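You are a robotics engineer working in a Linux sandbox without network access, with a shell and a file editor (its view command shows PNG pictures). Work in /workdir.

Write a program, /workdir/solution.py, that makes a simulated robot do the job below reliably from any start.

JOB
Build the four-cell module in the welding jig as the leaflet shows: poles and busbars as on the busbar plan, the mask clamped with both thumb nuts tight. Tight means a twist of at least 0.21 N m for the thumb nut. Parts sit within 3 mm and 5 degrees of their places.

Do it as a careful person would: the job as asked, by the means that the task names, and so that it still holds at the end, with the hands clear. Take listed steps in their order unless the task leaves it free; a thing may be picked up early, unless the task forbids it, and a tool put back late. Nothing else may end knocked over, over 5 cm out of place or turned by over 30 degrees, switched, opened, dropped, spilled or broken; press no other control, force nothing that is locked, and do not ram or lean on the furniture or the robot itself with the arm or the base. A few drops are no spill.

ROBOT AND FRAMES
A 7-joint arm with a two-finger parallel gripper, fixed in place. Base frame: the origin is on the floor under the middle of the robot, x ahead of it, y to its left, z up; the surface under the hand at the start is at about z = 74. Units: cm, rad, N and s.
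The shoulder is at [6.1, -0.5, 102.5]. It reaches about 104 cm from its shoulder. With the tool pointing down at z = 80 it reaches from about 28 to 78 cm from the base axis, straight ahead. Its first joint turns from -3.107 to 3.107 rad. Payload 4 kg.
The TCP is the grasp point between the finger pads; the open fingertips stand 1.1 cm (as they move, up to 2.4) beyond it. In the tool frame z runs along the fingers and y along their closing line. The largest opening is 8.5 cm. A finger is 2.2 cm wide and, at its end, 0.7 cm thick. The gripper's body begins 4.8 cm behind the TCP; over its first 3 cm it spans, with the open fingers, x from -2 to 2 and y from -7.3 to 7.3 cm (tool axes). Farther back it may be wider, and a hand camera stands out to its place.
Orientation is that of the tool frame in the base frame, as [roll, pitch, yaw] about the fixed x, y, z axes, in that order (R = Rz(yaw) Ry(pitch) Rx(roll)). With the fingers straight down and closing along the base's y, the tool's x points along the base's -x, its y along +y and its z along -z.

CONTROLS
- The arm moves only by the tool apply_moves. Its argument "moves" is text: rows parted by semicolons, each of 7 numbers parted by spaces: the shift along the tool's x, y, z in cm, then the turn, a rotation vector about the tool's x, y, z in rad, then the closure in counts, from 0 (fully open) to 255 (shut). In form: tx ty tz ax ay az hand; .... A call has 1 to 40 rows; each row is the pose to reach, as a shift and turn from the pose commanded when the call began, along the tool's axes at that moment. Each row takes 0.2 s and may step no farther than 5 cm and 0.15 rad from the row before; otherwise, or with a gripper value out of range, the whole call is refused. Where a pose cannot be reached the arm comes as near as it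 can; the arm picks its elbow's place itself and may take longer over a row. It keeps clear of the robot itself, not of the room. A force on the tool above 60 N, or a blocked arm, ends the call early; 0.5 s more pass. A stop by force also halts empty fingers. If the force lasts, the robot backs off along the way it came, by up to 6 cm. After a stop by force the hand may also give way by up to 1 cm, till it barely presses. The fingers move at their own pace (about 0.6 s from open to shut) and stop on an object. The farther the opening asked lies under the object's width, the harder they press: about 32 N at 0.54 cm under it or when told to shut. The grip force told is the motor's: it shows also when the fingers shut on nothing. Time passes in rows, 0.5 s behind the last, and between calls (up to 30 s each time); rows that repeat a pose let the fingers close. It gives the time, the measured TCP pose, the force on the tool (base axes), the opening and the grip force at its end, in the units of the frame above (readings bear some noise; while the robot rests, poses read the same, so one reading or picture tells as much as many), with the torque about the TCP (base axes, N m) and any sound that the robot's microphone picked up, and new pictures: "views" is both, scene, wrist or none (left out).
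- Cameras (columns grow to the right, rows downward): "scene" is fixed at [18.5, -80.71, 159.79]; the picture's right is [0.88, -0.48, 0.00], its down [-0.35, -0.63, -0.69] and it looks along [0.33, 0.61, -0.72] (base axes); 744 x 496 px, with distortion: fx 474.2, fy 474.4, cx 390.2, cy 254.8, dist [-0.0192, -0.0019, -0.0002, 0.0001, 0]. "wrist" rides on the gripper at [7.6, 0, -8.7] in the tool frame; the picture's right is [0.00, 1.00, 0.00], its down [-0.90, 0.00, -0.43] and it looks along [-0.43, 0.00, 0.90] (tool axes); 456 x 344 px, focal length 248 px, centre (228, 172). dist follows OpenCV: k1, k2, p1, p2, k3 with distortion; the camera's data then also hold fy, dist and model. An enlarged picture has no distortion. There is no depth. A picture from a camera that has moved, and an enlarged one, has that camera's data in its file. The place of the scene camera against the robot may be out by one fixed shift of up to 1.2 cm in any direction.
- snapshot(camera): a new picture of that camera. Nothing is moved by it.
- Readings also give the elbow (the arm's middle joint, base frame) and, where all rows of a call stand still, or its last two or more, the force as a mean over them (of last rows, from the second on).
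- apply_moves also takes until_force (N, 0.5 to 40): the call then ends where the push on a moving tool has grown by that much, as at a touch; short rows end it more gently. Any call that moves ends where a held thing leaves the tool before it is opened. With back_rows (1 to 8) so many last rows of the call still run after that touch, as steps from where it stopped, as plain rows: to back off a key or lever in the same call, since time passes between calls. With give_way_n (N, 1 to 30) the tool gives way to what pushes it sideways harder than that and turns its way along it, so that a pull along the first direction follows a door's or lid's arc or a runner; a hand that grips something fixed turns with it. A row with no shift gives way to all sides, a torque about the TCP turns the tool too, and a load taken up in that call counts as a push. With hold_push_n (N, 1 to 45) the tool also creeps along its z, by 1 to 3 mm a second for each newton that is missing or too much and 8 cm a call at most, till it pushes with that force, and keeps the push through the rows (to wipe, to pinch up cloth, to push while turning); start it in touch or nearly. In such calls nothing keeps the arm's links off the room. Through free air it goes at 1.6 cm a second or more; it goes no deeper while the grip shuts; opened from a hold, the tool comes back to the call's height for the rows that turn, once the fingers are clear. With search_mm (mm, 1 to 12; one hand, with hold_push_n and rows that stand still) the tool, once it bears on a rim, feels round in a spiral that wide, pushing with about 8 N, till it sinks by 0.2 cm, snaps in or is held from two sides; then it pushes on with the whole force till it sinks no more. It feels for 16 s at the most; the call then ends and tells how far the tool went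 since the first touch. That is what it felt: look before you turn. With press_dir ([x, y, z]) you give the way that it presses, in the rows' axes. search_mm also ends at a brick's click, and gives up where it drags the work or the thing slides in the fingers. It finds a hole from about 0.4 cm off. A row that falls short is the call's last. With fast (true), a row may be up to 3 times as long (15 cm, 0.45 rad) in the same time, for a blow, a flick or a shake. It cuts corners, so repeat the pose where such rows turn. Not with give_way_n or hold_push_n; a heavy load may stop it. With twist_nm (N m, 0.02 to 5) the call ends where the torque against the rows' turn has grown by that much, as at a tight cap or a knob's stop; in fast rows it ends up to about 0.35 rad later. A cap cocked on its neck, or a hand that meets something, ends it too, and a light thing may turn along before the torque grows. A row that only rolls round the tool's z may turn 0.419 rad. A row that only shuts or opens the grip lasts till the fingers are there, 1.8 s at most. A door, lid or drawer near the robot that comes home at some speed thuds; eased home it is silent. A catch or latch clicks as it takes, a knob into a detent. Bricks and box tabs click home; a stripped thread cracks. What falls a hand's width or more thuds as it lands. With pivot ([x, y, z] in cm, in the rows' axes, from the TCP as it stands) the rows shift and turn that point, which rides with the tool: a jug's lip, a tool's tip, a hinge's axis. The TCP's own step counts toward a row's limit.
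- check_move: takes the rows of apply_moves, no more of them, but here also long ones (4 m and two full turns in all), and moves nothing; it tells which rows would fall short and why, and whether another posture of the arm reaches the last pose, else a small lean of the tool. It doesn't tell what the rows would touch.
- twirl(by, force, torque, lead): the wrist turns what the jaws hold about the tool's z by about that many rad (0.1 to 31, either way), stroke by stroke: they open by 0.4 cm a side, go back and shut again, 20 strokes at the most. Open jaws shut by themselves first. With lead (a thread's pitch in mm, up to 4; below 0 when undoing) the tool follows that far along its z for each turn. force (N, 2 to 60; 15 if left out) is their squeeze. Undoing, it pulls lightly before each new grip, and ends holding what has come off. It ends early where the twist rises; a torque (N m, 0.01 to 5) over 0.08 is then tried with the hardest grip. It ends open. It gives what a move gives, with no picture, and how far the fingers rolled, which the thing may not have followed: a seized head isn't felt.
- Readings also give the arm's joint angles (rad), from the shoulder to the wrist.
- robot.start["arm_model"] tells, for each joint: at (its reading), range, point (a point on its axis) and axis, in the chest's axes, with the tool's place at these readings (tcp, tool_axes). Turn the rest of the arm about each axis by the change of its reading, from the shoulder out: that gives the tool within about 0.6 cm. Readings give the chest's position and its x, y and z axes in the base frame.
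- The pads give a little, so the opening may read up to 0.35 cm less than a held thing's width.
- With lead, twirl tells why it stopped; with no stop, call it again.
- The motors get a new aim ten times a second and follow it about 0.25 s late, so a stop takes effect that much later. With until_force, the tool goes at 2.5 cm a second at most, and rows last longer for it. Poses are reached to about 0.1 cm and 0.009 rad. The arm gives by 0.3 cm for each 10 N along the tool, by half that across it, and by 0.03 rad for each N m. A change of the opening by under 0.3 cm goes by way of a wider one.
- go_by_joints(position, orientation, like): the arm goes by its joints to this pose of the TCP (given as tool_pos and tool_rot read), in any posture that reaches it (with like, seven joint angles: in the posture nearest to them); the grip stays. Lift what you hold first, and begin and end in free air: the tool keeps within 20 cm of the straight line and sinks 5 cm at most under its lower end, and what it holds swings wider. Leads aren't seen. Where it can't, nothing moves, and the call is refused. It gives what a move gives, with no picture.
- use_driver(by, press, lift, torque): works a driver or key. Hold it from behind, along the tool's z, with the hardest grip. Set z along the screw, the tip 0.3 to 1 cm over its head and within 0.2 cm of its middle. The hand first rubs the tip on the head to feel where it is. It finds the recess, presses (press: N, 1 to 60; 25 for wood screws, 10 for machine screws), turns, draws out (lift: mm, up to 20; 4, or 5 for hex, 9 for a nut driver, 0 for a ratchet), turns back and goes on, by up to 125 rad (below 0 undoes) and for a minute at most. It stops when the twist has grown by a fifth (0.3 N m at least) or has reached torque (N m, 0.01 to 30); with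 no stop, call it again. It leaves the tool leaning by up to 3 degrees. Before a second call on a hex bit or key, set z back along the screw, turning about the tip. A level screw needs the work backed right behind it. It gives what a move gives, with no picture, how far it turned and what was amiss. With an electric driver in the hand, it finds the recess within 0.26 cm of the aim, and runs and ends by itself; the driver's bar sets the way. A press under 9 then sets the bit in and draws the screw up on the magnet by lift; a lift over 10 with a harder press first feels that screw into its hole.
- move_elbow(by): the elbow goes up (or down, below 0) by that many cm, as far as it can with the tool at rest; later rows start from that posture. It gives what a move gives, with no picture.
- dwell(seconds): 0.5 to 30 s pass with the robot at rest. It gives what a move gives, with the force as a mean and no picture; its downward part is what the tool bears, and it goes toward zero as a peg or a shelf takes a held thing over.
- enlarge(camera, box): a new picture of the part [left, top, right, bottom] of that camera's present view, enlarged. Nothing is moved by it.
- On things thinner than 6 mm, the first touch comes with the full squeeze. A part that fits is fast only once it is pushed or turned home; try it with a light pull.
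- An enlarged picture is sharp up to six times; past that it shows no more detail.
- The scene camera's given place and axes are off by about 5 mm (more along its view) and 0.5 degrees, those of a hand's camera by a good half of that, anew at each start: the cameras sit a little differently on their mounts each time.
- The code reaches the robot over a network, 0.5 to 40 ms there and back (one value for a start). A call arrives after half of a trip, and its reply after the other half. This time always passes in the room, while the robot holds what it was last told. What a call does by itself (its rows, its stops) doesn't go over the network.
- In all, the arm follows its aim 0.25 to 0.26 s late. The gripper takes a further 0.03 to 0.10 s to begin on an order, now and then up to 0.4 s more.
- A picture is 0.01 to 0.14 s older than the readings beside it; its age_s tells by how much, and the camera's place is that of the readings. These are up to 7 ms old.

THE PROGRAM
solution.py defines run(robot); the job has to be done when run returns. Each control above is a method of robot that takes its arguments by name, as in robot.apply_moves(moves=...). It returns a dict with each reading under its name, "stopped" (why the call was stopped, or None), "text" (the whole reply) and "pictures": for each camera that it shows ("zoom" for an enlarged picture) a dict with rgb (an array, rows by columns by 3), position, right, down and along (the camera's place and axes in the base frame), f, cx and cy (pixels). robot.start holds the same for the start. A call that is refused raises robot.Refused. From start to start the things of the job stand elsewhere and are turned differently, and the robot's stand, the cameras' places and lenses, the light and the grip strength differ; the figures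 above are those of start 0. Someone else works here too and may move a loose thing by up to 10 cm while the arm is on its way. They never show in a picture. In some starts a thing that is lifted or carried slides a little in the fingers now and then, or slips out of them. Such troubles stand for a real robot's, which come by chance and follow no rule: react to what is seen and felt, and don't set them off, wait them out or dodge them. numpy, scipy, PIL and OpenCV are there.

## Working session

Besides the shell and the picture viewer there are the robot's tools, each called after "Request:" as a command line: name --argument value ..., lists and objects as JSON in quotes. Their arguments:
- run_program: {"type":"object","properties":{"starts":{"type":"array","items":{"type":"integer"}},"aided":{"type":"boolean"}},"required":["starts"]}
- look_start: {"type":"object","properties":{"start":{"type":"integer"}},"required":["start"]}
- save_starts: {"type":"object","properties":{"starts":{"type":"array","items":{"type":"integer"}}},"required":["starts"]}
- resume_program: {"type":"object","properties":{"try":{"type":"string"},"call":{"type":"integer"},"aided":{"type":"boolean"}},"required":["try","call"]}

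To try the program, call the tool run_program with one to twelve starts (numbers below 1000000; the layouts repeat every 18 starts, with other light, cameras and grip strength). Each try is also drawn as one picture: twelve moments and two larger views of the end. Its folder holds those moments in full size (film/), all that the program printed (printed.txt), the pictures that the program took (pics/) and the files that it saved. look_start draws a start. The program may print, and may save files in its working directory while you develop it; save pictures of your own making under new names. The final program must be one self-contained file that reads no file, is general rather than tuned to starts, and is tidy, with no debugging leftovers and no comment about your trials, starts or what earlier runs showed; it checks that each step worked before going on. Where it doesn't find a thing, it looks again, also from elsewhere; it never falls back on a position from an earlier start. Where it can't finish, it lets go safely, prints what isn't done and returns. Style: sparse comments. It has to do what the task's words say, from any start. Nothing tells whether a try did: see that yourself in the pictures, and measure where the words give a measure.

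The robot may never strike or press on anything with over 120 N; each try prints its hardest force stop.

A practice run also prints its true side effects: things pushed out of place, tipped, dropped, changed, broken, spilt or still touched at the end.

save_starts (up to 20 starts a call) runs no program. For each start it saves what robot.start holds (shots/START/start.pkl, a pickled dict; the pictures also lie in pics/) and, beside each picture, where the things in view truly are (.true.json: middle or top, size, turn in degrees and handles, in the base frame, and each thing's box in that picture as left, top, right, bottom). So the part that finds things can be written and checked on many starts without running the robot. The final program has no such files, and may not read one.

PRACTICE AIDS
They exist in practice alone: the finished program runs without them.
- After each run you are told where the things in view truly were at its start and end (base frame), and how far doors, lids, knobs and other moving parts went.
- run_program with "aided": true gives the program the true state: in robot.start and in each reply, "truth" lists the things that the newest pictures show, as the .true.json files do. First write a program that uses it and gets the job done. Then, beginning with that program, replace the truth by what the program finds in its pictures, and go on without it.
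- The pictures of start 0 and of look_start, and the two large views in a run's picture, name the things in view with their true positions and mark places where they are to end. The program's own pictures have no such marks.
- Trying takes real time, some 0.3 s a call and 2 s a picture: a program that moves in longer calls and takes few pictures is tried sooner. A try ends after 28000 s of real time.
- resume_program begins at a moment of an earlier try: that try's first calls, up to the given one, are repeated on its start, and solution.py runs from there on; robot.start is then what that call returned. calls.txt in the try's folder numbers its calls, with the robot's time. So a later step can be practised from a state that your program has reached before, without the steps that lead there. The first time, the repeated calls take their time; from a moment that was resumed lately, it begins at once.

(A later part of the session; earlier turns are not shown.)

View /tmp/a.png

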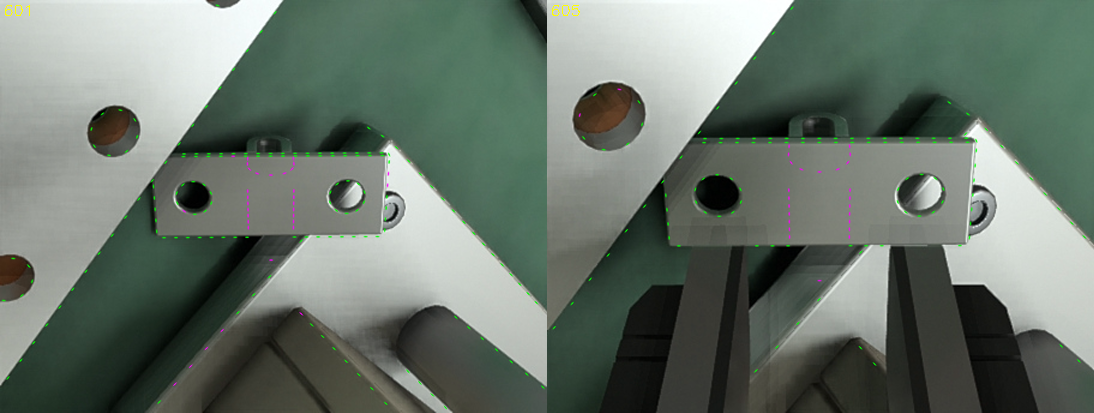

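```bash
cd /workdir/dev; cat e_find.py
```

```text
# ---------------------------------------------------------------- finding things

TABLE_COLOUR = np.array([81.5, 118, 100])
GOOD_FIT = 0.42
QUARTER, HALF_TURN = rot(PI / 2 * EZ), pose(rotation=rot(PI * EZ))
UPRIGHT, ON_FACE, ON_EDGE, INVERTED, LEANING = (rot(PI * v) for v in (0 * EZ, EY / 2, EX / 2, EX, -EY / 3))
ROLLED = [UPRIGHT, rot(0.85 * EX), ON_EDGE, INVERTED]
ASKEW = [rot(angle * axis) for axis in (EX, EY) for angle in (0.3, 0.6, 0.95, 1.28)]
END_OVER_END = pose(STACK_TOP * EZ, INVERTED)
NUT_HEAD = 1.14 * EZ
ONE_HOLE_ON = [pose(3.08 * EX), pose(-3.08 * EX)]

# The other poses in which a shape shows nearly the same outline.
TWINS = {JIG: [HALF_TURN], PLATE: [END_OVER_END], CELL: [HALF_TURN, END_OVER_END, END_OVER_END @ HALF_TURN],
         COVER: ONE_HOLE_ON, MASK: ONE_HOLE_ON + [pose(3.2 * EZ, INVERTED)],
         **{shape: [pose(0.15 * EZ, INVERTED)] for shape in BUSBARS}}

# How to look for a shape: the colour at its middle, the ways it may rest, the heights above the table that it
# may rest at, and the steps of the search in place and in yaw.
Look = collections.namedtuple("Look", "colour rests levels step yaw_step")
LOOKS = {
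    JIG: Look(None, [UPRIGHT], (0,), 2, 0.15),
    RACK: Look(METAL, [UPRIGHT], (0,), 2, 0.1),
    TRAY: Look(METAL, [UPRIGHT], (0,), 2, 0.1),
    LEAFLET: Look(None, [LEANING], (-3.6,), 1.6, 0.08),
    PLAN: Look(None, [LEANING], (-3.6,), 1.6, 0.1),
    CELL: Look(BLUE, [UPRIGHT, ON_FACE, ON_EDGE], (0, 1), 1, 0.26),
    PLATE: Look(BLACK, [UPRIGHT, ON_FACE, ON_EDGE], (0, 1), 1, 0.26),
    SEPARATOR: Look(CREAM, [UPRIGHT, ON_FACE, ON_EDGE], (0, 0.8), 1, 0.2),
    COVER: Look(ORANGE, [UPRIGHT], (0.4, 1.8), 1, 0.1),
    MASK: Look(METAL, [UPRIGHT, INVERTED], (0.6,), 1, 0.07),
    NUT: Look(BRASS, ROLLED, (0, 0.8), 0.7, 0.5),
    LINK: Look(EDGY, ROLLED, (0, 0.8, 1.8), 0.5, 0.26),
    RED_BAR: Look(COPPER, ROLLED, (0, 0.8, 1.8), 0.5, 0.26),
    BLACK_BAR: Look(COPPER, ROLLED, (0, 0.8, 1.8), 0.5, 0.26),
}


def balance(views):
    """Takes the green of the table as the reference for all colours."""
    pixels = np.vstack([view.rgb[::4, ::4].reshape(-1, 3) for view in views]).astype(float)
    red, green, blue = pixels.T
    table = (green > 1.2 * red) & (green > 1.05 * blue) & (green > 40)
    if table.sum() < 500:
        raise Trouble("the table is not in sight")
    View.gain = TABLE_COLOUR / np.median(pixels[table], axis=0)


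def ramp(value, zero, one):
    return np.clip((value - zero) / (one - zero), 0, 1)


def colour_maps(view):
    """For each colour how well each pixel matches it; the layer OPEN tells where the hand is not in the way."""
    if "colours" not in view.cache:
        rgb = (cv2.GaussianBlur(view.rgb, (0, 0), 0.5) * View.gain).astype(np.float32)
        light = rgb.max(2)
        warm, cool = (np.log((rgb[..., k] + 8) / (rgb[..., 1] + 8)) for k in (0, 2))
        grey = ramp(np.abs(warm), 0.16, 0.08)
        glare = ramp(view.rgb[..., 0].astype(np.float32), 205, 235)
        maps = [None] * (OPEN + 1)
        maps[GREEN] = ramp(warm, -0.15, -0.25) * ramp(cool, 0.06, -0.02)
        maps[BLUE] = ramp(cool, 0.08, 0.2) * ramp(warm, -0.15, -0.3)
        maps[RED] = ramp(warm, 0.22, 0.4) * ramp(cool / np.maximum(warm, 0.1), -0.6, -0.35)
        maps[BLACK] = ramp(light, 100, 55) * ramp(warm, -0.27, -0.16) * ramp(warm, 0.45, 0.25) * ramp(cool, 0.2, 0.1)
        maps[CREAM] = grey * ramp(cool, -0.025, -0.055) * ramp(cool, -0.26, -0.18) * ramp(light, 40, 65)
        maps[CREAM] = np.maximum(maps[CREAM], 0.7 * grey * ramp(np.abs(cool), 0.12, 0.06) * ramp(light, 160, 190))
        maps[ORANGE] = ramp(warm, 0.25, 0.4) * ramp(cool, -0.15, -0.3)
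        maps[METAL] = grey * ramp(np.abs(cool), 0.12, 0.06) * ramp(light, 45, 80)
        maps[BRASS] = ramp(cool, -0.2, -0.36) * ramp(warm, -0.25, -0.1) * ramp(warm / np.minimum(cool, -0.1), -0.75, -0.5)
        maps[BRASS] = np.maximum(maps[BRASS], 0.5 * glare * ramp(warm, 0.2, 0.1))
        maps[COPPER] = np.maximum(ramp(warm, 0.08, 0.2) * ramp(cool, -0.03, -0.12), 0.8 * glare * ramp(cool, 0.08, 0.02))
        maps[WHITE] = grey * ramp(np.abs(cool + 0.03), 0.16, 0.1) * ramp(light, 90, 130)
        maps[HOLE] = ramp(light / cv2.dilate(light, np.ones((7, 7), np.uint8)), 0.85, 0.6)
        maps[DARK] = ramp(light, 150, 90) * ramp(np.abs(warm), 0.3, 0.2)
        maps[SHINY] = ramp(warm, 0.18, 0.1) * ramp(np.abs(cool + 0.06), 0.2, 0.13) * (1 - 0.3 * maps[GREEN])
        steps = cv2.morphologyEx(view.smooth(), cv2.MORPH_GRADIENT, np.ones((7, 7), np.uint8))
        maps[EDGY] = ramp(steps.max(2), 10, 30)
        grid = np.stack(np.meshgrid(*(np.arange(2, n, 4.0) for n in view.size)), -1)
        far = view.eye + 30 * view.rays(grid.reshape(-1, 2))
        free = ~blocked(far, view.eye, hand_shape(view.opening), view.tool, 0.1).reshape(grid.shape[:2])
        maps[OPEN] = cv2.resize(free.astype(np.float32), tuple(view.size), interpolation=cv2.INTER_NEAREST)
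        view.cache["colours"] = np.round(255 * np.stack(maps)).astype(np.uint8).reshape(len(maps), -1)
    return view.cache["colours"]


def edge_maps(view, blur):
    """The picture's edges as doubled-angle vectors, spread by so many pixels."""
    if "edges" not in view.cache:
        dx, dy = (cv2.Sobel(view.smooth(), cv2.CV_32F, k, 1 - k, scale=1 / 8) for k in (1, 0))
        doubled = np.sum(dx * dx - dy * dy, 2) + 2j * np.sum(dx * dy, 2)
        strength = np.sqrt(np.abs(doubled)).astype(np.float32)
        angle = np.angle(doubled) / 2
        grid = np.stack(np.meshgrid(*(np.arange(n) for n in view.size)), -1)
        step = np.stack([np.cos(angle), np.sin(angle)], -1)
        crest = (strength >= sample(strength, grid + step)) & (strength > sample(strength, grid - step))
        view.cache["edges"] = (crest * ramp(strength, 1.5, 6) * np.exp(2j * angle)).astype(np.complex64)
    if blur not in view.cache:
        pair = view.cache["edges"].view(np.float32).reshape(view.size[1], view.size[0], 2)
        view.cache[blur] = (cv2.GaussianBlur(pair, (0, 0), blur) * (2.5 * blur)).view(np.complex64).ravel()
    return view.cache[blur]


def look_up(view, local):
    """Flat pixel indices of points in the camera's frame, and how far each can be seen."""
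    scale = np.float32(view.f) / np.maximum(local[..., 2], 1)
    u, v = (np.floor(local[..., k] * scale + np.float32(view.centre[k] + 0.5)).astype(np.int32) for k in (0, 1))
    inside = (u >= 0) & (u < view.size[0]) & (v >= 0) & (v < view.size[1]) & (local[..., 2] > 3)
    index = (v * view.size[0] + u) * inside
    if "depth" in view.cache:
        inside &= local[..., 2] < view.cache["depth"][index] + 1
    return index, inside & (colour_maps(view)[OPEN][index] > 0)


def without(view, bodies):
    """A copy of the view in which the pixels that these bodies account for do not count."""
    rest, maps = copy.copy(view), colour_maps(view).copy()
    for body in bodies:
        pixels, depth = view.project(apply(body.T, body.shape.corners + 0.1 * np.sign(body.shape.corners - body.shape.middle)))
        if depth.min() > 3:
            cv2.fillConvexPoly(maps[OPEN].reshape(view.size[::-1]), cv2.convexHull(np.round(pixels).astype(np.int32)), 0)
    rest.cache = {**view.cache, "colours": maps}
    return rest


def crossings(body, start, way):
    """Where lines from these starts, along these ways, enter and leave each of the body's blocks."""
    blocks, way = body.shape.blocks, (way @ body.T[:3, :3] + 1e-9)[..., None, :]
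    start = apply(inv(body.T), start)[..., None, :] - blocks[:, :3]
    a, b = (-blocks[:, 3:6] - start) / way, (blocks[:, 3:6] - start) / way
    return np.minimum(a, b).max(2), np.maximum(a, b).min(2)


def unexplained(view, bodies):
    """A copy of the view without the edges of these bodies, in which nothing behind them is looked up."""
    rest, grid = copy.copy(view), np.stack(np.meshgrid(*(np.arange(1, n, 3.0) for n in view.size)), -1)
    rays, depth, kept = view.rays(grid.reshape(-1, 2)), 1e3, np.ones(view.size[::-1], np.uint8)
    for body in bodies:
        enter, leave = crossings(body, view.eye, rays / (rays @ view.pose[:3, 2:3]))
        depth = np.minimum(depth, np.where((0 < enter) & (enter < leave), enter, 1e3).min(1))
        edges = Edges(body, view, bodies, 0.1)
        for k in range(edges.count):
            half = 0.5 * body.shape.step / edges.scale[k] * edges.normal[k, ::-1] * [1, -1]
            cv2.line(kept, *np.round(edges.pixels[k] + [half, -half]).astype(int).tolist(), 0, 3)
    edge_maps(view, 1.0)
    depth = cv2.resize(depth.reshape(grid.shape[:2]), tuple(view.size), interpolation=cv2.INTER_NEAREST)
    rest.cache = {"colours": colour_maps(view), "edges": view.cache["edges"] * kept, "depth": depth.ravel()}
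    return rest


def votes(points, views, colour, screens=()):
    """The share of views in which each point shows that colour."""
    total, count = 0, 0.5
    for view in views:
        index, seen = look_up(view, apply(inv(view.pose), points))
        for body in screens:
            seen[seen] = ~blocked(points[seen], view.eye, body.shape, body.T, 0.0)
        total, count = total + seen * (colour_maps(view)[colour][index] / 255), count + seen
    return total / count


def overhang(T, view):
    """How black it is just beyond the foot of an end plate at this pose: a groove may pass for its lower edge."""
    face = np.copysign(PLATE.high[0], apply(inv(T), view.eye)[0])
    return votes(apply(T, [[face, y, -1.3] for y in range(-2, 3)]), [view], BLACK).mean()


def redness(T, views):
    """How red the top of a cell at this pose is beside its positive pole."""
    spots = CELL.spots[(CELL.spots[:, 6] == RED) & (CELL.spots[:, 5] > 0)]
    return votes(apply(T, spots[:, :3]), views, RED).mean()


def thinned(rows, count):
    return rows[np.random.default_rng(0).permutation(len(rows))[:count]].astype(np.float32)


def rate(shape, poses, views, spread, count=60):
    """How well the shape, at each of many poses, explains the colours and the edges in the views."""
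    spots = thinned(shape.spots, count)
    rows = thinned(shape.rows[(shape.rows[:, 13] >= 0.5) & (shape.rows[:, 14] == 0)], count)
    corners = rows[:, :3] - 0.3 * rows[:, 12:13] * (rows[:, 6:9] + rows[:, 9:12])
    colours = spots[:, 6].astype(int)
    sums = np.zeros((4, len(poses)))
    for view in views:
        local = (inv(view.pose) @ poses).astype(np.float32)
        middle = local[:, :3, :3] @ shape.middle + local[:, :3, 3]
        near = np.all(np.abs(middle[:, :2]) < middle[:, 2:] * view.size / 2 / view.f + shape.radius * 0.6, axis=1)
        if not near.any():
            continue
        R, t = local[near, :3, :3].transpose(0, 2, 1), local[near, None, :3, 3]
        eye = -np.einsum("nij,nj->ni", R, t[:, 0])
        distance = np.linalg.norm(middle[near], axis=1)[:, None].astype(np.float32)

        def facing(points, normals):
            return (eye @ normals.T - np.sum(points * normals, 1)) / distance

        index, seen = look_up(view, spots[:, :3] @ R + t)
        weight = seen * ramp(facing(spots[:, :3], spots[:, 3:6]), 0.05, 0.4)
        sums[0, near] += np.sum(weight * colour_maps(view)[colours, index], 1) / 255
        sums[1, near] += weight.sum(1)

        points, tangents = corners @ R + t, rows[:, 3:6] @ R
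        index, seen = look_up(view, points)
        a, b = facing(corners, rows[:, 6:9]), facing(corners, rows[:, 9:12])
        crease = (np.minimum(a, b) > 0) & (np.sum(rows[:, 6:9] * rows[:, 9:12], 1) < 0.9)
        weight = seen * (np.maximum(a, b) > 0.1) * np.where(crease, np.float32(0.3), np.float32(1))
        along = tangents[..., :2] * points[..., 2:] - points[..., :2] * tangents[..., 2:]
        along = along[..., 0] - 1j * along[..., 1]
        blur = float(np.clip(np.round(spread * view.f / np.median(distance)), 1, 9))
        match = -(edge_maps(view, blur)[index] * along ** 2).real / (np.abs(along) ** 2 + 1e-6)
        sums[2, near] += np.sum(weight * np.clip(match, 0, 1), 1)
        sums[3, near] += weight.sum(1)
    return sums[0] / (sums[1] + 0.1 * len(spots)), sums[2] / (sums[3] + 0.1 * len(rows))


def merit(shape, poses, views, spread, count=60):
    colour, edges = rate(shape, poses, views, spread, count)
    return colour * (0.15 + edges)


def placed(shape, middles, rotations):
    poses = np.tile(np.eye(4), (len(middles), 1, 1))
    poses[:, :3, :3] = rotations
    poses[:, :3, 3] = middles - poses[:, :3, :3] @ shape.middle
    return poses


def climb(shape, T, views, sizes, rounds=5):
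    """Improves a pose by trying random changes of shrinking size."""
    random = np.random.default_rng(1)
    for shrink in 0.68 ** np.arange(rounds):
        change = random.normal(size=(90, 6)) * sizes * shrink
        change[0] = 0
        poses = placed(shape, apply(T, shape.middle) + change[:, :3],
                       Rotation.from_rotvec(change[:, 3:]).as_matrix() @ T[:3, :3])
        scores = merit(shape, poses, views, 0.6 * sizes[0] * shrink ** 0.5, 110)
        best = np.argsort(-scores)[:6]
        T = placed(shape, apply(T, shape.middle) + change[best, :3].mean(0, keepdims=True),
                   rot(change[best, 3:].mean(0)) @ T[:3, :3])[0]
    return T, scores[best].mean()


def colour_share(body, views, scene):
    """How much of what should be seen of the body shows its colours."""
    spots = body.shape.spots
    total, count = 0.0, 0.5 + 0.02 * len(spots)
    for view in views:
        T = body.seen_from(view)
        points, normals = apply(T, spots[:, :3]), spots[:, 3:6] @ T[:3, :3].T
        weight = ramp(np.sum(unit(view.eye - points) * normals, 1), 0.05, 0.4)
        index, seen = look_up(view, apply(inv(view.pose), points))
        weight *= seen & in_sight(points, view, [other for other in scene if other is not body])
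        total += weight @ colour_maps(view)[spots[:, 6].astype(int), index] / 255
        count += weight.sum()
    return total / count


def supports(point, scene):
    """The heights that a part could rest at below this point."""
    tops, bare = [], True
    for base in (body for body in scene if body.shape in (JIG, RACK, TRAY)):
        inset = np.min((base.shape.blocks[0, 3:6] - np.abs(apply(inv(base.T), point) - base.shape.blocks[0, :3]))[:2])
        tops += [base.T[2, 3] + rise for rise in ((0, 1) if base.shape is TRAY else (0,)) if inset > -1]
        bare &= inset < 1
    return tops + [body.T[2, 3] for body in scene if body.shape is TABLE and bare]


def standing_nut(body, views, scene, reaches):
    """The best fit of a nut that stands, either way up, on what is below the body; or None."""
    head, tries = apply(body.T, NUT_HEAD), []
    sight = sum(unit(view.eye - head) for view in views)
    for top, rest in itertools.product(supports(head, scene), (UPRIGHT, INVERTED)):
        T = pose(head - rest @ NUT_HEAD, rest)
        rise = top - lowest(NUT, T)
        if abs(rise) < 1.6:
            tries.append(Body(NUT, shifted(T, rise * sight / sight[2])))
            fit(tries[-1:], views, scene, reaches, RESTING)
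    return max(tries, key=lambda other: other.score, default=None)


def settle(body, views, scene, reaches=(0.5, 0.25, 0.12), slack=FREE):
    """Fits the body's edges, level if that does as well; its score then also reflects its colours."""
    shape, scene = body.shape, [other for other in scene if other is not body]
    fit([body], views, scene, reaches, slack)
    twins = [Body(shape, body.T @ twin) for twin in TWINS.get(shape, ())]
    twins = [twin for twin in twins if twin.T[2, 2] > (-0.3 if shape in BUSBARS else -0.9) or shape is MASK]
    if twins:
        for twin in [body] + twins:
            fit([twin], views, scene, reaches[-2:], slack)
        best = max([body] + twins, key=lambda twin: colour_share(twin, views, scene) + 0.02 * (twin is body)
                   + 0.6 * (twin.score - 0.4) * min(twin.evidence / (body.evidence + 3), 1.2))
        if best is not body:
            body.T = best.T
            fit([body], views, scene, reaches[1:], slack)
    if shape is NUT:
        for centre in (0.84, 1.14):
            twin = Body(NUT, body.T @ pose(2 * centre * EZ, INVERTED))
            fit([twin], views, scene, reaches, FREE)
            if twin.score > body.score + 0.04:
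                body.T, body.score = twin.T, twin.score
                break
        standing = standing_nut(body, views, scene, reaches)
        sunk = body.middle[2] < min(supports(body.middle, scene), default=0) + 0.65
        if standing and standing.score > body.score - (0.3 if sunk else 0.07):
            body.T, body.score = standing.T, standing.score
    k = np.argmax(np.abs(body.T[2, :3]))
    tilt = aligning(body.T[:3, k] * np.sign(body.T[2, k]), EZ)
    if np.linalg.norm(tilt) < min(0.9 / shape.radius, 0.4):
        if (shape, k) == (SEPARATOR, 2):
            # In a slot it may lean, but its lower edge is level.
            tilt = body.T[:3, 0] * (body.T[:3, 0] @ tilt)
        level = Body(shape, turned(body.T, tilt, body.middle))
        drop = min([top - lowest(shape, level.T) for top in supports(body.middle, scene)] + [1], key=abs)
        sunk = shape is SEPARATOR and 0 < drop < 0.9
        borne = sunk or abs(drop) < 0.45 and shape in STOCK
        level.T[2, 3] += drop * (sunk or abs(drop) < 0.45)
        fit([level], views, scene, reaches[1:], RESTING if borne else LEVEL)
        if level.score > body.score - (0.25 if sunk else 0.07 if borne else 0.04):
            body.T, body.score = level.T, level.score
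    share = colour_share(body, views, scene)
    if shape in (RED_BAR, BLACK_BAR):
        rival = Body(BLACK_BAR if shape is RED_BAR else RED_BAR, body.T)
        share = max(share, 0.35) * (share >= colour_share(rival, views, scene))
    body.score *= share ** 0.5


def between_pads(shape, poses, opening, bite=0.1):
    """For each pose in the tool frame, whether the pads could hold the part there."""
    return clearance(shape, poses, [Body(PADS, pose(tip_reach(opening) * EZ))]) < -bite


def edge_on(shape, opening):
    """Whether the camera sees no more than the edge of a part that is between fingers so far apart."""
    return shape is SEPARATOR and opening < 1


def slid_poses(shape, T, view, square):
    """The likeliest poses, in the tool frame, of a part that may have slid or swung between the pads."""
    if edge_on(shape, view.opening):
        return [shifted(T, slide * EZ) for slide in (0.5, 1.0, 1.5, 2.0)]
    pads = (tip_reach(view.opening) - 1) * EZ
    rolls = (0,) if square else np.arange(-3, 4) * 0.08
    tilted = [turned(turned(T, roll * EX, pads), pitch * EY, pads) for pitch in np.arange(-12, 13) * 0.06 for roll in rolls]
    shifts = np.array(list(itertools.product(np.arange(-7, 8) * 0.3, [0], np.arange(-3, 12) * 0.3)))
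    poses = np.repeat(tilted, len(shifts), 0)
    poses[:, :3, 3] += np.tile(shifts, (len(tilted), 1))
    poses = poses[between_pads(shape, poses, view.opening)]
    poses = poses[np.argsort(-merit(shape, view.tool @ poses, [view], 0.2, 120))]
    best = list(poses[np.abs(poses[:, :3, :3] - T[:3, :3]).max((1, 2)) < 0.01][:3])
    for P in poses[:200]:
        if len(best) < 7 and all(np.dot(gap(P, other), (1, 4)) > 0.7 for other in best):
            best.append(P)
    return best


def levelled(T, height=None):
    """The nearest upright pose."""
    position = T[:3, 3] if height is None else [T[0, 3], T[1, 3], height]
    return pose(position, rot(aligning(T[:3, 2], EZ)) @ T[:3, :3])


def skyline(places, ground, bodies):
    """How high above the table the bodies stand at each place."""
    heights = np.zeros(len(places))
    for body in bodies:
        enter, leave = crossings(body, np.column_stack([places, np.full(len(places), ground)]), EZ)
        heights = np.maximum(heights, np.max(leave * (enter < leave), axis=1))
    return heights


def openness(shape, poses, views, bodies):
    """Near zero for poses at which a small part would be hidden in all the views, else near one."""
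    middles = poses[:, :3, :3] @ shape.middle + poses[:, :3, 3] + 0.3 * EZ
    share = np.mean([in_sight(middles, view, bodies) for view in views], axis=0) + 0.03
    return share / (share + 0.6 / len(views))


def seed_poses(shape, views, places, ground, obstacles, tumbled):
    """Likely poses of the shape, the likeliest first. One that has tumbled may lean, or lie on top of things."""
    look = LOOKS[shape]
    parts = [body for body in obstacles if body.shape in STOCK]
    ways = list(itertools.product(look.rests, look.levels))
    if tumbled:
        tops = skyline(places, ground, obstacles)
        sideways = [R @ ON_EDGE for R in ASKEW[4:] if shape in TALL]
        ways = list(itertools.product(ASKEW + sideways + [rot(2.7 * EY)] * (shape in BUSBARS), (0.4,)))
        ways += itertools.product(look.rests + ASKEW[::2], [np.where(tops > 1.1, tops, -10)])
    seeds = []
    for rest, level in ways:
        span = 0.7 if rest is LEANING else PI / 2 if abs(rest[2, 2]) > 0.99 else PI
        yaws = Rotation.from_rotvec(np.arange(-span, span - 0.01, look.yaw_step)[:, None] * EZ).as_matrix()
        height = ground + level + np.abs(rest[2]) @ (shape.high - shape.low) / 2
        middles = np.column_stack([places, np.broadcast_to(height, len(places))])
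        middles = middles[middles[:, 2] > ground - 3]
        dots = placed(DOT, middles, UPRIGHT)
        middles = middles[(clearance(DOT, dots, obstacles, 0) > -0.5) & (clearance(DOT, dots, parts, 1) > 0.2)]
        if look.colour is not None:
            around = [0.9 * heading(k * PI / 4) - 0.3 * EZ for k in range(8)] if shape in BUSBARS else [0]
            vote = [votes(middles + step, views, look.colour, parts) for step in around]
            vote = np.mean(vote, axis=0) if look.colour == EDGY else np.max(vote, axis=0)
            keep = np.argsort(-vote)[:4000 if look.colour in (METAL, EDGY) else 700]
            middles = middles[keep[vote[keep] > (0.1 if look.colour == BLUE else 0.3)]]
        seeds.append(placed(shape, np.repeat(middles, len(yaws), 0), np.tile(yaws @ rest, (len(middles), 1, 1))))
    seeds = np.concatenate(seeds)
    for count, keep in ((20, 10000), (70, 2500)):
        scores = np.concatenate([merit(shape, part, views, 0.6 * look.step, count)
                                 for part in np.array_split(seeds, len(seeds) // 5000 + 1)])
        if shape in SMALL and count > 20:
            scores *= openness(shape, seeds, views, obstacles)
        seeds = seeds[np.argsort(-scores)[:keep]]
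    return seeds[clearance(shape, seeds, obstacles, 0) > -0.5 - 0.5 * look.step]


def overlaps(body, others):
    thickness = np.min(body.shape.high - body.shape.low)
    return any(clearance(body.shape, body.T, [other])[0] < -min(0.5, thickness / 3 if other.shape is body.shape else 1)
               for other in others)


def misgiving(body, scene, doubts):
    """What speaks against a fit: that such a part was sought there in vain (`doubts`), or that it is unlikely."""
    cost = 0.12 * any(doubt.shape is body.shape and np.linalg.norm(doubt.middle - body.middle) < 1.5 for doubt in doubts)
    if body.shape in (LINK, SEPARATOR):
        # These are as pale as the fixtures: much of them has to show, and they may neither float nor sink in.
        cost += body.score / (1 + body.evidence / (35 if body.shape is LINK else 15))
        cost += 0.15 * max(abs(clearance(body.shape, body.T, scene, 1)[0]) - 0.1, 0)
        # The drawings on a sign and the foot behind it look much like them.
        for sign in (other for other in scene if other.shape in (LEAFLET, PLAN)):
            _, y, z = apply(inv(sign.T), body.middle)
            cost += 0.3 * (abs(y) < sign.shape.high[1] + 1 and z < 0.6)
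    return cost


def seek(shape, count, views, places, ground, scene, good=GOOD_FIT, tumbled=False, doubts=()):
    """Up to so many bodies of this shape, with their middles near some of the places (x, y)."""
    step, yaw_step = LOOKS[shape].step, LOOKS[shape].yaw_step
    obstacles = [body for body in scene if body.shape is not TABLE]
    decoys = [body for body in scene if body.shape in (COVER, MASK) and shape in SMALL and not tumbled]
    views = [without(view, decoys) for view in views] if decoys else views
    clues = [unexplained(view, obstacles) for view in views] if shape is SEPARATOR else views
    seeds = seed_poses(shape, clues, places, ground, obstacles, tumbled)
    tilt = 0.02 if step > 1 else 0.1 if tumbled else 0.07
    sizes = np.r_[0.6 * step, 0.6 * step, 0.3, tilt, tilt, 0.5 * yaw_step]
    found, tried = [], []
    while len(found) < count:
        climbed = []
        while len(seeds) and len(climbed) < (24 if shape is LINK else 10):
            T, score = climb(shape, seeds[0], clues, sizes)
            climbed.append((T, score * (openness(shape, T[None], views, obstacles)[0] if shape in SMALL else 1)))
            middles = seeds[:, :3, :3] @ shape.middle + seeds[:, :3, 3]
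            alike = np.abs(np.einsum("nij,ij->nj", seeds[:, :3, :3], seeds[0, :3, :3]))[:, 2 * (shape is NUT):].min(1) > 0.85
            seeds = seeds[(np.linalg.norm(middles - middles[0], axis=1) > 2.2 * step) | ~alike]
        for T, _ in sorted(climbed, key=lambda pair: -pair[1])[:5]:
            tried.append(Body(shape, T))
            settle(tried[-1], views, scene + found, (0.6 * step, 0.3 * step, 0.12))
            tried[-1].score -= misgiving(tried[-1], scene + found, doubts)
        tried = [body for body in tried if body.score > good and not overlaps(body, obstacles + found)]
        if not tried:
            return found and found + seek(shape, count - len(found), views, places, ground, scene + found, good,
                                          tumbled, doubts)
        found.append(max(tried, key=lambda body: body.score))
        tried.remove(found[-1])
        seeds = seeds[clearance(shape, seeds, found[-1:], 0) > -0.1]
    return found
```

```bash
cd /workdir; for s in 158 166 157; do echo == $s; awk '/FORCED DROP/{f++} f>=2' runs/036_start$s/trace.txt | grep -vE "cpu [0-9]+$|low route|lowered|confirm mask|apply_moves \{'until|recover|reach_for|look_again" | cut -c1-170 | tail -42; done
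```

```text
== 158
1195.7 #793   TROUBLE plan the thumb nut cannot be gripped where it is
1214.7 #810    confirm thumb nut True [ 77.59 -16.52  73.98] r[ 0.  -0.  14.2] 0.65
1214.7 #810  STEP 17 thumb nut [-0.038, 0.733, 0.452, 1.131, -0.379, 1.061, -1.943]
1214.7 #810  TROUBLE plan the thumb nut cannot be gripped where it is
1214.7 #810  make_way thumb nut[ 77.59 -16.52  73.98] r[ 0.  -0.  14.2] 
1214.7 #810  TROUBLE mount what seemed a thumb nut cannot be gripped
1214.7 #810  STEP 17 thumb nut [-0.038, 0.733, 0.452, 1.131, -0.379, 1.061, -1.943]
1233.7 #827  TROUBLE plan the thumb nut cannot be gripped where it is
1233.7 #827  slide_clear thumb nut[ 77.58 -16.52  73.98] r[ 0.   0.  -1.7]
1233.7 #827   plan slide None
1233.7 #827  make_way thumb nut[ 77.58 -16.52  73.98] r[ 0.   0.  -1.7] 
1233.7 #827  take thumb nut[ 77.58 -16.52  73.98] r[ 0.   0.  -1.7] 
1233.7 #827   TROUBLE plan the thumb nut cannot be gripped where it is
1253.7 #844    confirm thumb nut True [ 77.59 -16.52  73.98] r[ 0.  -0.  -1.7] 0.66
1253.7 #844  STEP 17 thumb nut [-0.082, 0.723, 0.358, 1.129, -0.302, 1.044, -1.99]
1253.7 #844  TROUBLE plan the thumb nut cannot be gripped where it is
1253.7 #844  make_way thumb nut[ 77.59 -16.52  73.98] r[ 0.  -0.  -1.7] 
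1253.7 #844  take thumb nut[ 77.59 -16.52  73.98] r[ 0.  -0.  -1.7] 
1253.7 #844   TROUBLE plan the thumb nut cannot be gripped where it is
1272.1 #861    confirm thumb nut True [ 77.59 -16.52  73.98] r[-0.   0.  -1.7] 0.67
1272.1 #861  STEP 17 thumb nut [-0.44, 0.77, -0.513, 1.11, 0.445, 1.065, 1.911]
1272.1 #861  TROUBLE plan the thumb nut cannot be gripped where it is
1272.1 #861  slide_clear thumb nut[ 77.59 -16.52  73.98] r[-0.   0.  -1.7]
1272.1 #861   plan slide None
1272.1 #861  make_way thumb nut[ 77.59 -16.52  73.98] r[-0.   0.  -1.7] 
1272.1 #861  TROUBLE mount what seemed a thumb nut cannot be gripped
1272.1 #861  STEP 17 thumb nut [-0.44, 0.77, -0.513, 1.11, 0.445, 1.065, 1.911]
1292.9 #878  search_table
1322.6 #899  TROUBLE plan the thumb nut cannot be gripped where it is
1322.6 #899  TROUBLE mount what seemed a thumb nut cannot be gripped
1322.6 #899  STEP 17 thumb nut [-0.894, 0.539, -0.298, 0.885, 0.154, 1.738, 1.977]
1400.3 #967  TROUBLE plan the thumb nut cannot be gripped where it is
1400.3 #967  slide_clear thumb nut[ 77.52 -16.54  73.98] r[-0.   0.  -2.3]
1400.3 #967   plan slide None
1400.3 #967  make_way thumb nut[ 77.52 -16.54  73.98] r[-0.   0.  -2.3] 
1400.3 #967  take thumb nut[ 77.52 -16.54  73.98] r[-0.   0.  -2.3] 
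1400.3 #967   TROUBLE plan the thumb nut cannot be gripped where it is
1420.9 #984    confirm thumb nut True [ 77.58 -16.5   73.98] r[ 0.   0.  -2.3] 0.66
1420.9 #984  STEP 17 thumb nut [0.028, 0.749, 0.597, 1.145, -0.499, 1.084, -1.873]
1420.9 #984  TROUBLE plan the thumb nut cannot be gripped where it is
1420.9 #984  make_way thumb nut[ 77.58 -16.5   73.98] r[ 0.   0.  -2.3] 
1420.9 #984  TROUBLE mount what seemed a thumb nut cannot be gripped
== 166
1056.7 #691  take thumb nut[ 64.54 -24.46  73.92] r[ 0.1 -0.1  0. ] 
1056.7 #691   plan final True open 4.9/2.7 run 2.6 lean 0.00/0.00 spin 0.13 merit 2.65 to [51.03 -5.19 88.59] r[  0.1   0.1 -89.9]
1060.8 #694   confirm thumb nut True [ 64.47 -24.42  73.92] r[-0. -0.  0.] 0.58
1060.8 #694   plan final True open 4.9/2.7 run 2.6 lean 0.00/0.00 spin 0.13 merit 2.65 to [51.03 -5.19 88.59] r[  0.1   0.1 -89.9]
1065.9 #698   confirm thumb nut True [ 64.51 -24.46  73.92] r[-0. -0.  0.] 0.70
1065.9 #698   confirm thumb nut True [ 64.48 -24.43  73.92] r[ 0. -0.  0.] 0.66
1071.0 #701  hover 
1075.5 #704   hold [-0.12  0.    2.67] pitch 0.3 0.78 jig [ 0.04 10.91 17.64] up [-0.17 -0.36] yaw -89.8 w 2.76 F [-0.9  0.3 -0.8]
1075.5 #704  insert 
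1077.8 #707   hold [-0.13 -0.    2.67] pitch 0.4 0.79 jig [ 0.04 10.74 15.45] up [0.04 0.02] yaw -90.3 w 2.76 F [ 0.8  0.2 -0.2]
1080.3 #708  feel_stud 
1083.8 #711  left at [ 0.03 10.81 14.55] r[  0.1  -0.1 -90. ]
1085.3 #712  STEP 17 thumb nut [0.143, 0.424, 0.368, 1.614, -0.154, 1.134, -1.576]
1085.3 #712  TROUBLE plan the thumb nut cannot be gripped where it is
1085.3 #712  TROUBLE mount what seemed a thumb nut cannot be gripped
1085.3 #712  STEP 17 thumb nut [0.143, 0.424, 0.368, 1.614, -0.154, 1.134, -1.576]
1130.0 #746  search_table
1224.8 #818  plan final False open 5.1/2.9 run 3.0 lean 0.56/0.56 spin 2.20 merit 0.53 to [ 64.98 -12.03  76.1 ] r[135.9  49.6 -65.7]
1224.8 #818  take thumb nut[ 45.05 -19.48  77.69] r[  5.4 126.9   2. ] 
1224.8 #818   plan final False open 5.1/2.9 run 3.0 lean 0.56/0.56 spin 2.20 merit 0.53 to [ 64.98 -12.03  76.1 ] r[135.9  49.6 -65.7]
1239.3 #821   confirm thumb nut True [ 45.44 -18.55  75.12] r[-0.  -0.   3.6] 0.52
1239.3 #821   TROUBLE plan the thumb nut cannot be gripped where it is
1262.3 #838    confirm thumb nut False [ 45.44 -18.55  75.12] r[-0.  -0.   3.6] 0.52
1262.3 #838  STEP 17 thumb nut [0.648, 0.077, 1.244, 2.164, -0.188, 0.667, -1.922]
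1507.3 #1043   UNTWIST [0.422, 1.157, 2.005, 2.084, -1.276, 1.628, -0.915]
1514.4 #1045   go_by_joints {'position': [47.155973133497845, -7.10742265408535, 115.9157243364944], 'orientation': [3.141592653589793, 0.0, -0.16980103989263795], 'like'
1514.4 #1045   untwisted [-0.049, 0.248, 0.18, 1.211, -0.047, 1.682, 0.047]
1576.2 #1095  TROUBLE plan the thumb nut cannot be gripped where it is
1576.2 #1095  make_way thumb nut[ 45.69 -19.12  75.78] r[   0.3  -80.6 -160.2] 
1576.2 #1095  TROUBLE mount what seemed a thumb nut cannot be gripped
1576.2 #1095  STEP 17 thumb nut [-0.283, 0.136, -0.204, 2.187, 0.082, 0.529, 2.098]
1733.5 #1231  TROUBLE mount no thumb nut is in sight
1733.5 #1231  STEP 17 thumb nut [0.335, 1.033, -0.143, 0.586, 0.14, 1.23, 2.147]
1733.5 #1231  TROUBLE mount no thumb nut is in sight
1733.5 #1231  STEP 17 thumb nut [0.335, 1.033, -0.143, 0.586, 0.14, 1.23, 2.147]
1733.5 #1231  TROUBLE mount no thumb nut is in sight
1733.5 #1231  STEP 17 thumb nut [0.335, 1.033, -0.143, 0.586, 0.14, 1.23, 2.147]
1733.5 #1231  TROUBLE mount no thumb nut is in sight
1733.5 #1231  STEP 17 thumb nut [0.335, 1.033, -0.143, 0.586, 0.14, 1.23, 2.147]
1733.5 #1231  TROUBLE mount no thumb nut is in sight
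1733.5 #1231  STEP 17 thumb nut [0.335, 1.033, -0.143, 0.586, 0.14, 1.23, 2.147]
1733.5 #1231  TROUBLE mount no thumb nut is in sight
== 157
1200.8 #779  take thumb nut[ 62.59 -19.79  75.34] r[-55.8  87.  -87. ] 
1200.8 #779   plan final False open 4.2/2.7 run 3.8 lean 0.20/0.20 spin -0.08 merit 1.80 to [ 72.09 -14.09  75.34] r[-84.9 -35.2  35.2]
1212.0 #782   confirm thumb nut True [ 62.67 -19.79  75.34] r[-54.5  88.4 -88.4] 0.72
1212.0 #782   plan final False open 4.2/2.7 run 3.8 lean 0.20/0.20 spin -0.11 merit 1.78 to [ 72.09 -14.09  75.34] r[-84.9 -35.2  35.2]
1218.0 #786   confirm thumb nut True [ 62.68 -19.79  75.34] r[-53.9  89.1 -89.1] 0.77
1218.0 #786   confirm thumb nut True [ 62.68 -19.79  75.34] r[-54.1  88.9 -88.9] 0.80
1223.5 #789  set_down 
1231.1 #792   hold [-1.02 -0.01  1.43] pitch 78.8 0.79 jig [16.06  1.92  4.11] up [-40.53  40.5 ] yaw 45.0 w 2.61 F [-0.3  0.3 -0.4]
1238.8 #796   left at [16.12  1.91  0.22] r[-84.8 -35.3  35. ]
1238.8 #796  take thumb nut[ 72.09 -14.12  75.35] r[-84.8 -35.2  35. ] 
1238.8 #796   plan final False open 4.9/2.7 run 2.8 lean 0.64/0.98 spin 1.67 merit 0.14 to [ 71.5  -13.5   73.97] r[  0.   0. 180.]
1244.3 #799   confirm thumb nut True [ 72.13 -14.14  75.34] r[-84.7 -35.9  35.6] 0.67
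1244.3 #799   plan final False open 4.9/2.7 run 2.8 lean 0.64/0.98 spin 1.67 merit 0.12 to [ 71.5  -13.5   73.97] r[  0.   0. 180.]
1250.1 #803   confirm thumb nut True [ 72.03 -14.14  75.34] r[-85.1 -34.4  34.1] 0.69
1250.1 #803   confirm thumb nut True [ 72.09 -14.17  75.34] r[-85.  -34.8  34.5] 0.67
1256.6 #807   TROUBLE take the grip on the thumb nut is 0.0 cm wide
1275.5 #824    confirm thumb nut True [ 74.31 -13.48  73.98] r[ 0.   0.  44.2] 0.65
1275.5 #824  STEP 17 thumb nut [-0.728, 0.731, -0.922, 1.389, 0.724, 1.042, -2.672]
1275.5 #824  plan final True open 4.9/2.7 run 2.6 lean 0.00/0.00 spin 1.75 merit 3.10 to [ 55.97 -26.78  88.63] r[-0.  0. -0.]
1275.5 #824  take thumb nut[ 74.31 -13.48  73.98] r[ 0.   0.  44.2] 
1275.5 #824   plan final True open 4.9/2.7 run 2.6 lean 0.00/0.00 spin 1.75 merit 3.10 to [ 55.97 -26.78  88.63] r[-0.  0. -0.]
1286.0 #827   confirm thumb nut True [ 74.27 -13.47  73.97] r[-0.   0.  44.2] 0.76
1286.0 #827   plan final True open 4.9/2.7 run 2.6 lean 0.00/0.00 spin 1.75 merit 3.10 to [ 55.97 -26.78  88.63] r[-0.  0. -0.]
1291.2 #831   confirm thumb nut True [ 74.24 -13.42  73.97] r[ 0.   0.  44.2] 0.79
1291.2 #831   confirm thumb nut True [ 74.26 -13.46  73.97] r[ 0.  -0.  44.2] 0.81
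1296.3 #834  hover 
1300.0 #835   apply_moves {} [ 55.99 -26.7   95.37] F [ 0.3 -0.1  0.7] w 0.0 joints allow a turn about the tool's z of: [4.887, -2.443] | heard: thud | stopped in row 14:
1300.0 #835   TROUBLE hover the thumb nut slipped out of the fingers
1318.1 #852  STEP 17 thumb nut [-1.143, 0.483, -0.885, 1.744, 0.552, 0.841, -2.637]
1338.3 #869  search_table
1370.2 #890  TROUBLE plan the thumb nut cannot be gripped where it is
1370.2 #890  slide_clear thumb nut[ 88.25 -38.83  75.65] r[-180.    -0.9   -0. ]
1370.2 #890   plan slide None
1370.2 #890  make_way thumb nut[ 88.25 -38.83  75.65] r[-180.    -0.9   -0. ] 
1370.2 #890  TROUBLE mount what seemed a thumb nut cannot be gripped
1370.2 #890  STEP 17 thumb nut [0.284, 0.632, -0.899, 0.895, 0.497, 1.791, -1.382]
1433.7 #941  TROUBLE plan the thumb nut cannot be gripped where it is
1433.7 #941  TROUBLE mount what seemed a thumb nut cannot be gripped
1433.7 #941  STEP 17 thumb nut [-0.756, 1.031, -0.929, 0.881, 0.866, 1.229, 1.808]
1803.8 #1264  TROUBLE mount no thumb nut is in sight
1803.8 #1264  STEP 17 thumb nut [0.009, 0.81, -0.796, 1.292, 0.705, 0.998, -2.651]
1803.8 #1264  TROUBLE mount no thumb nut is in sight
```

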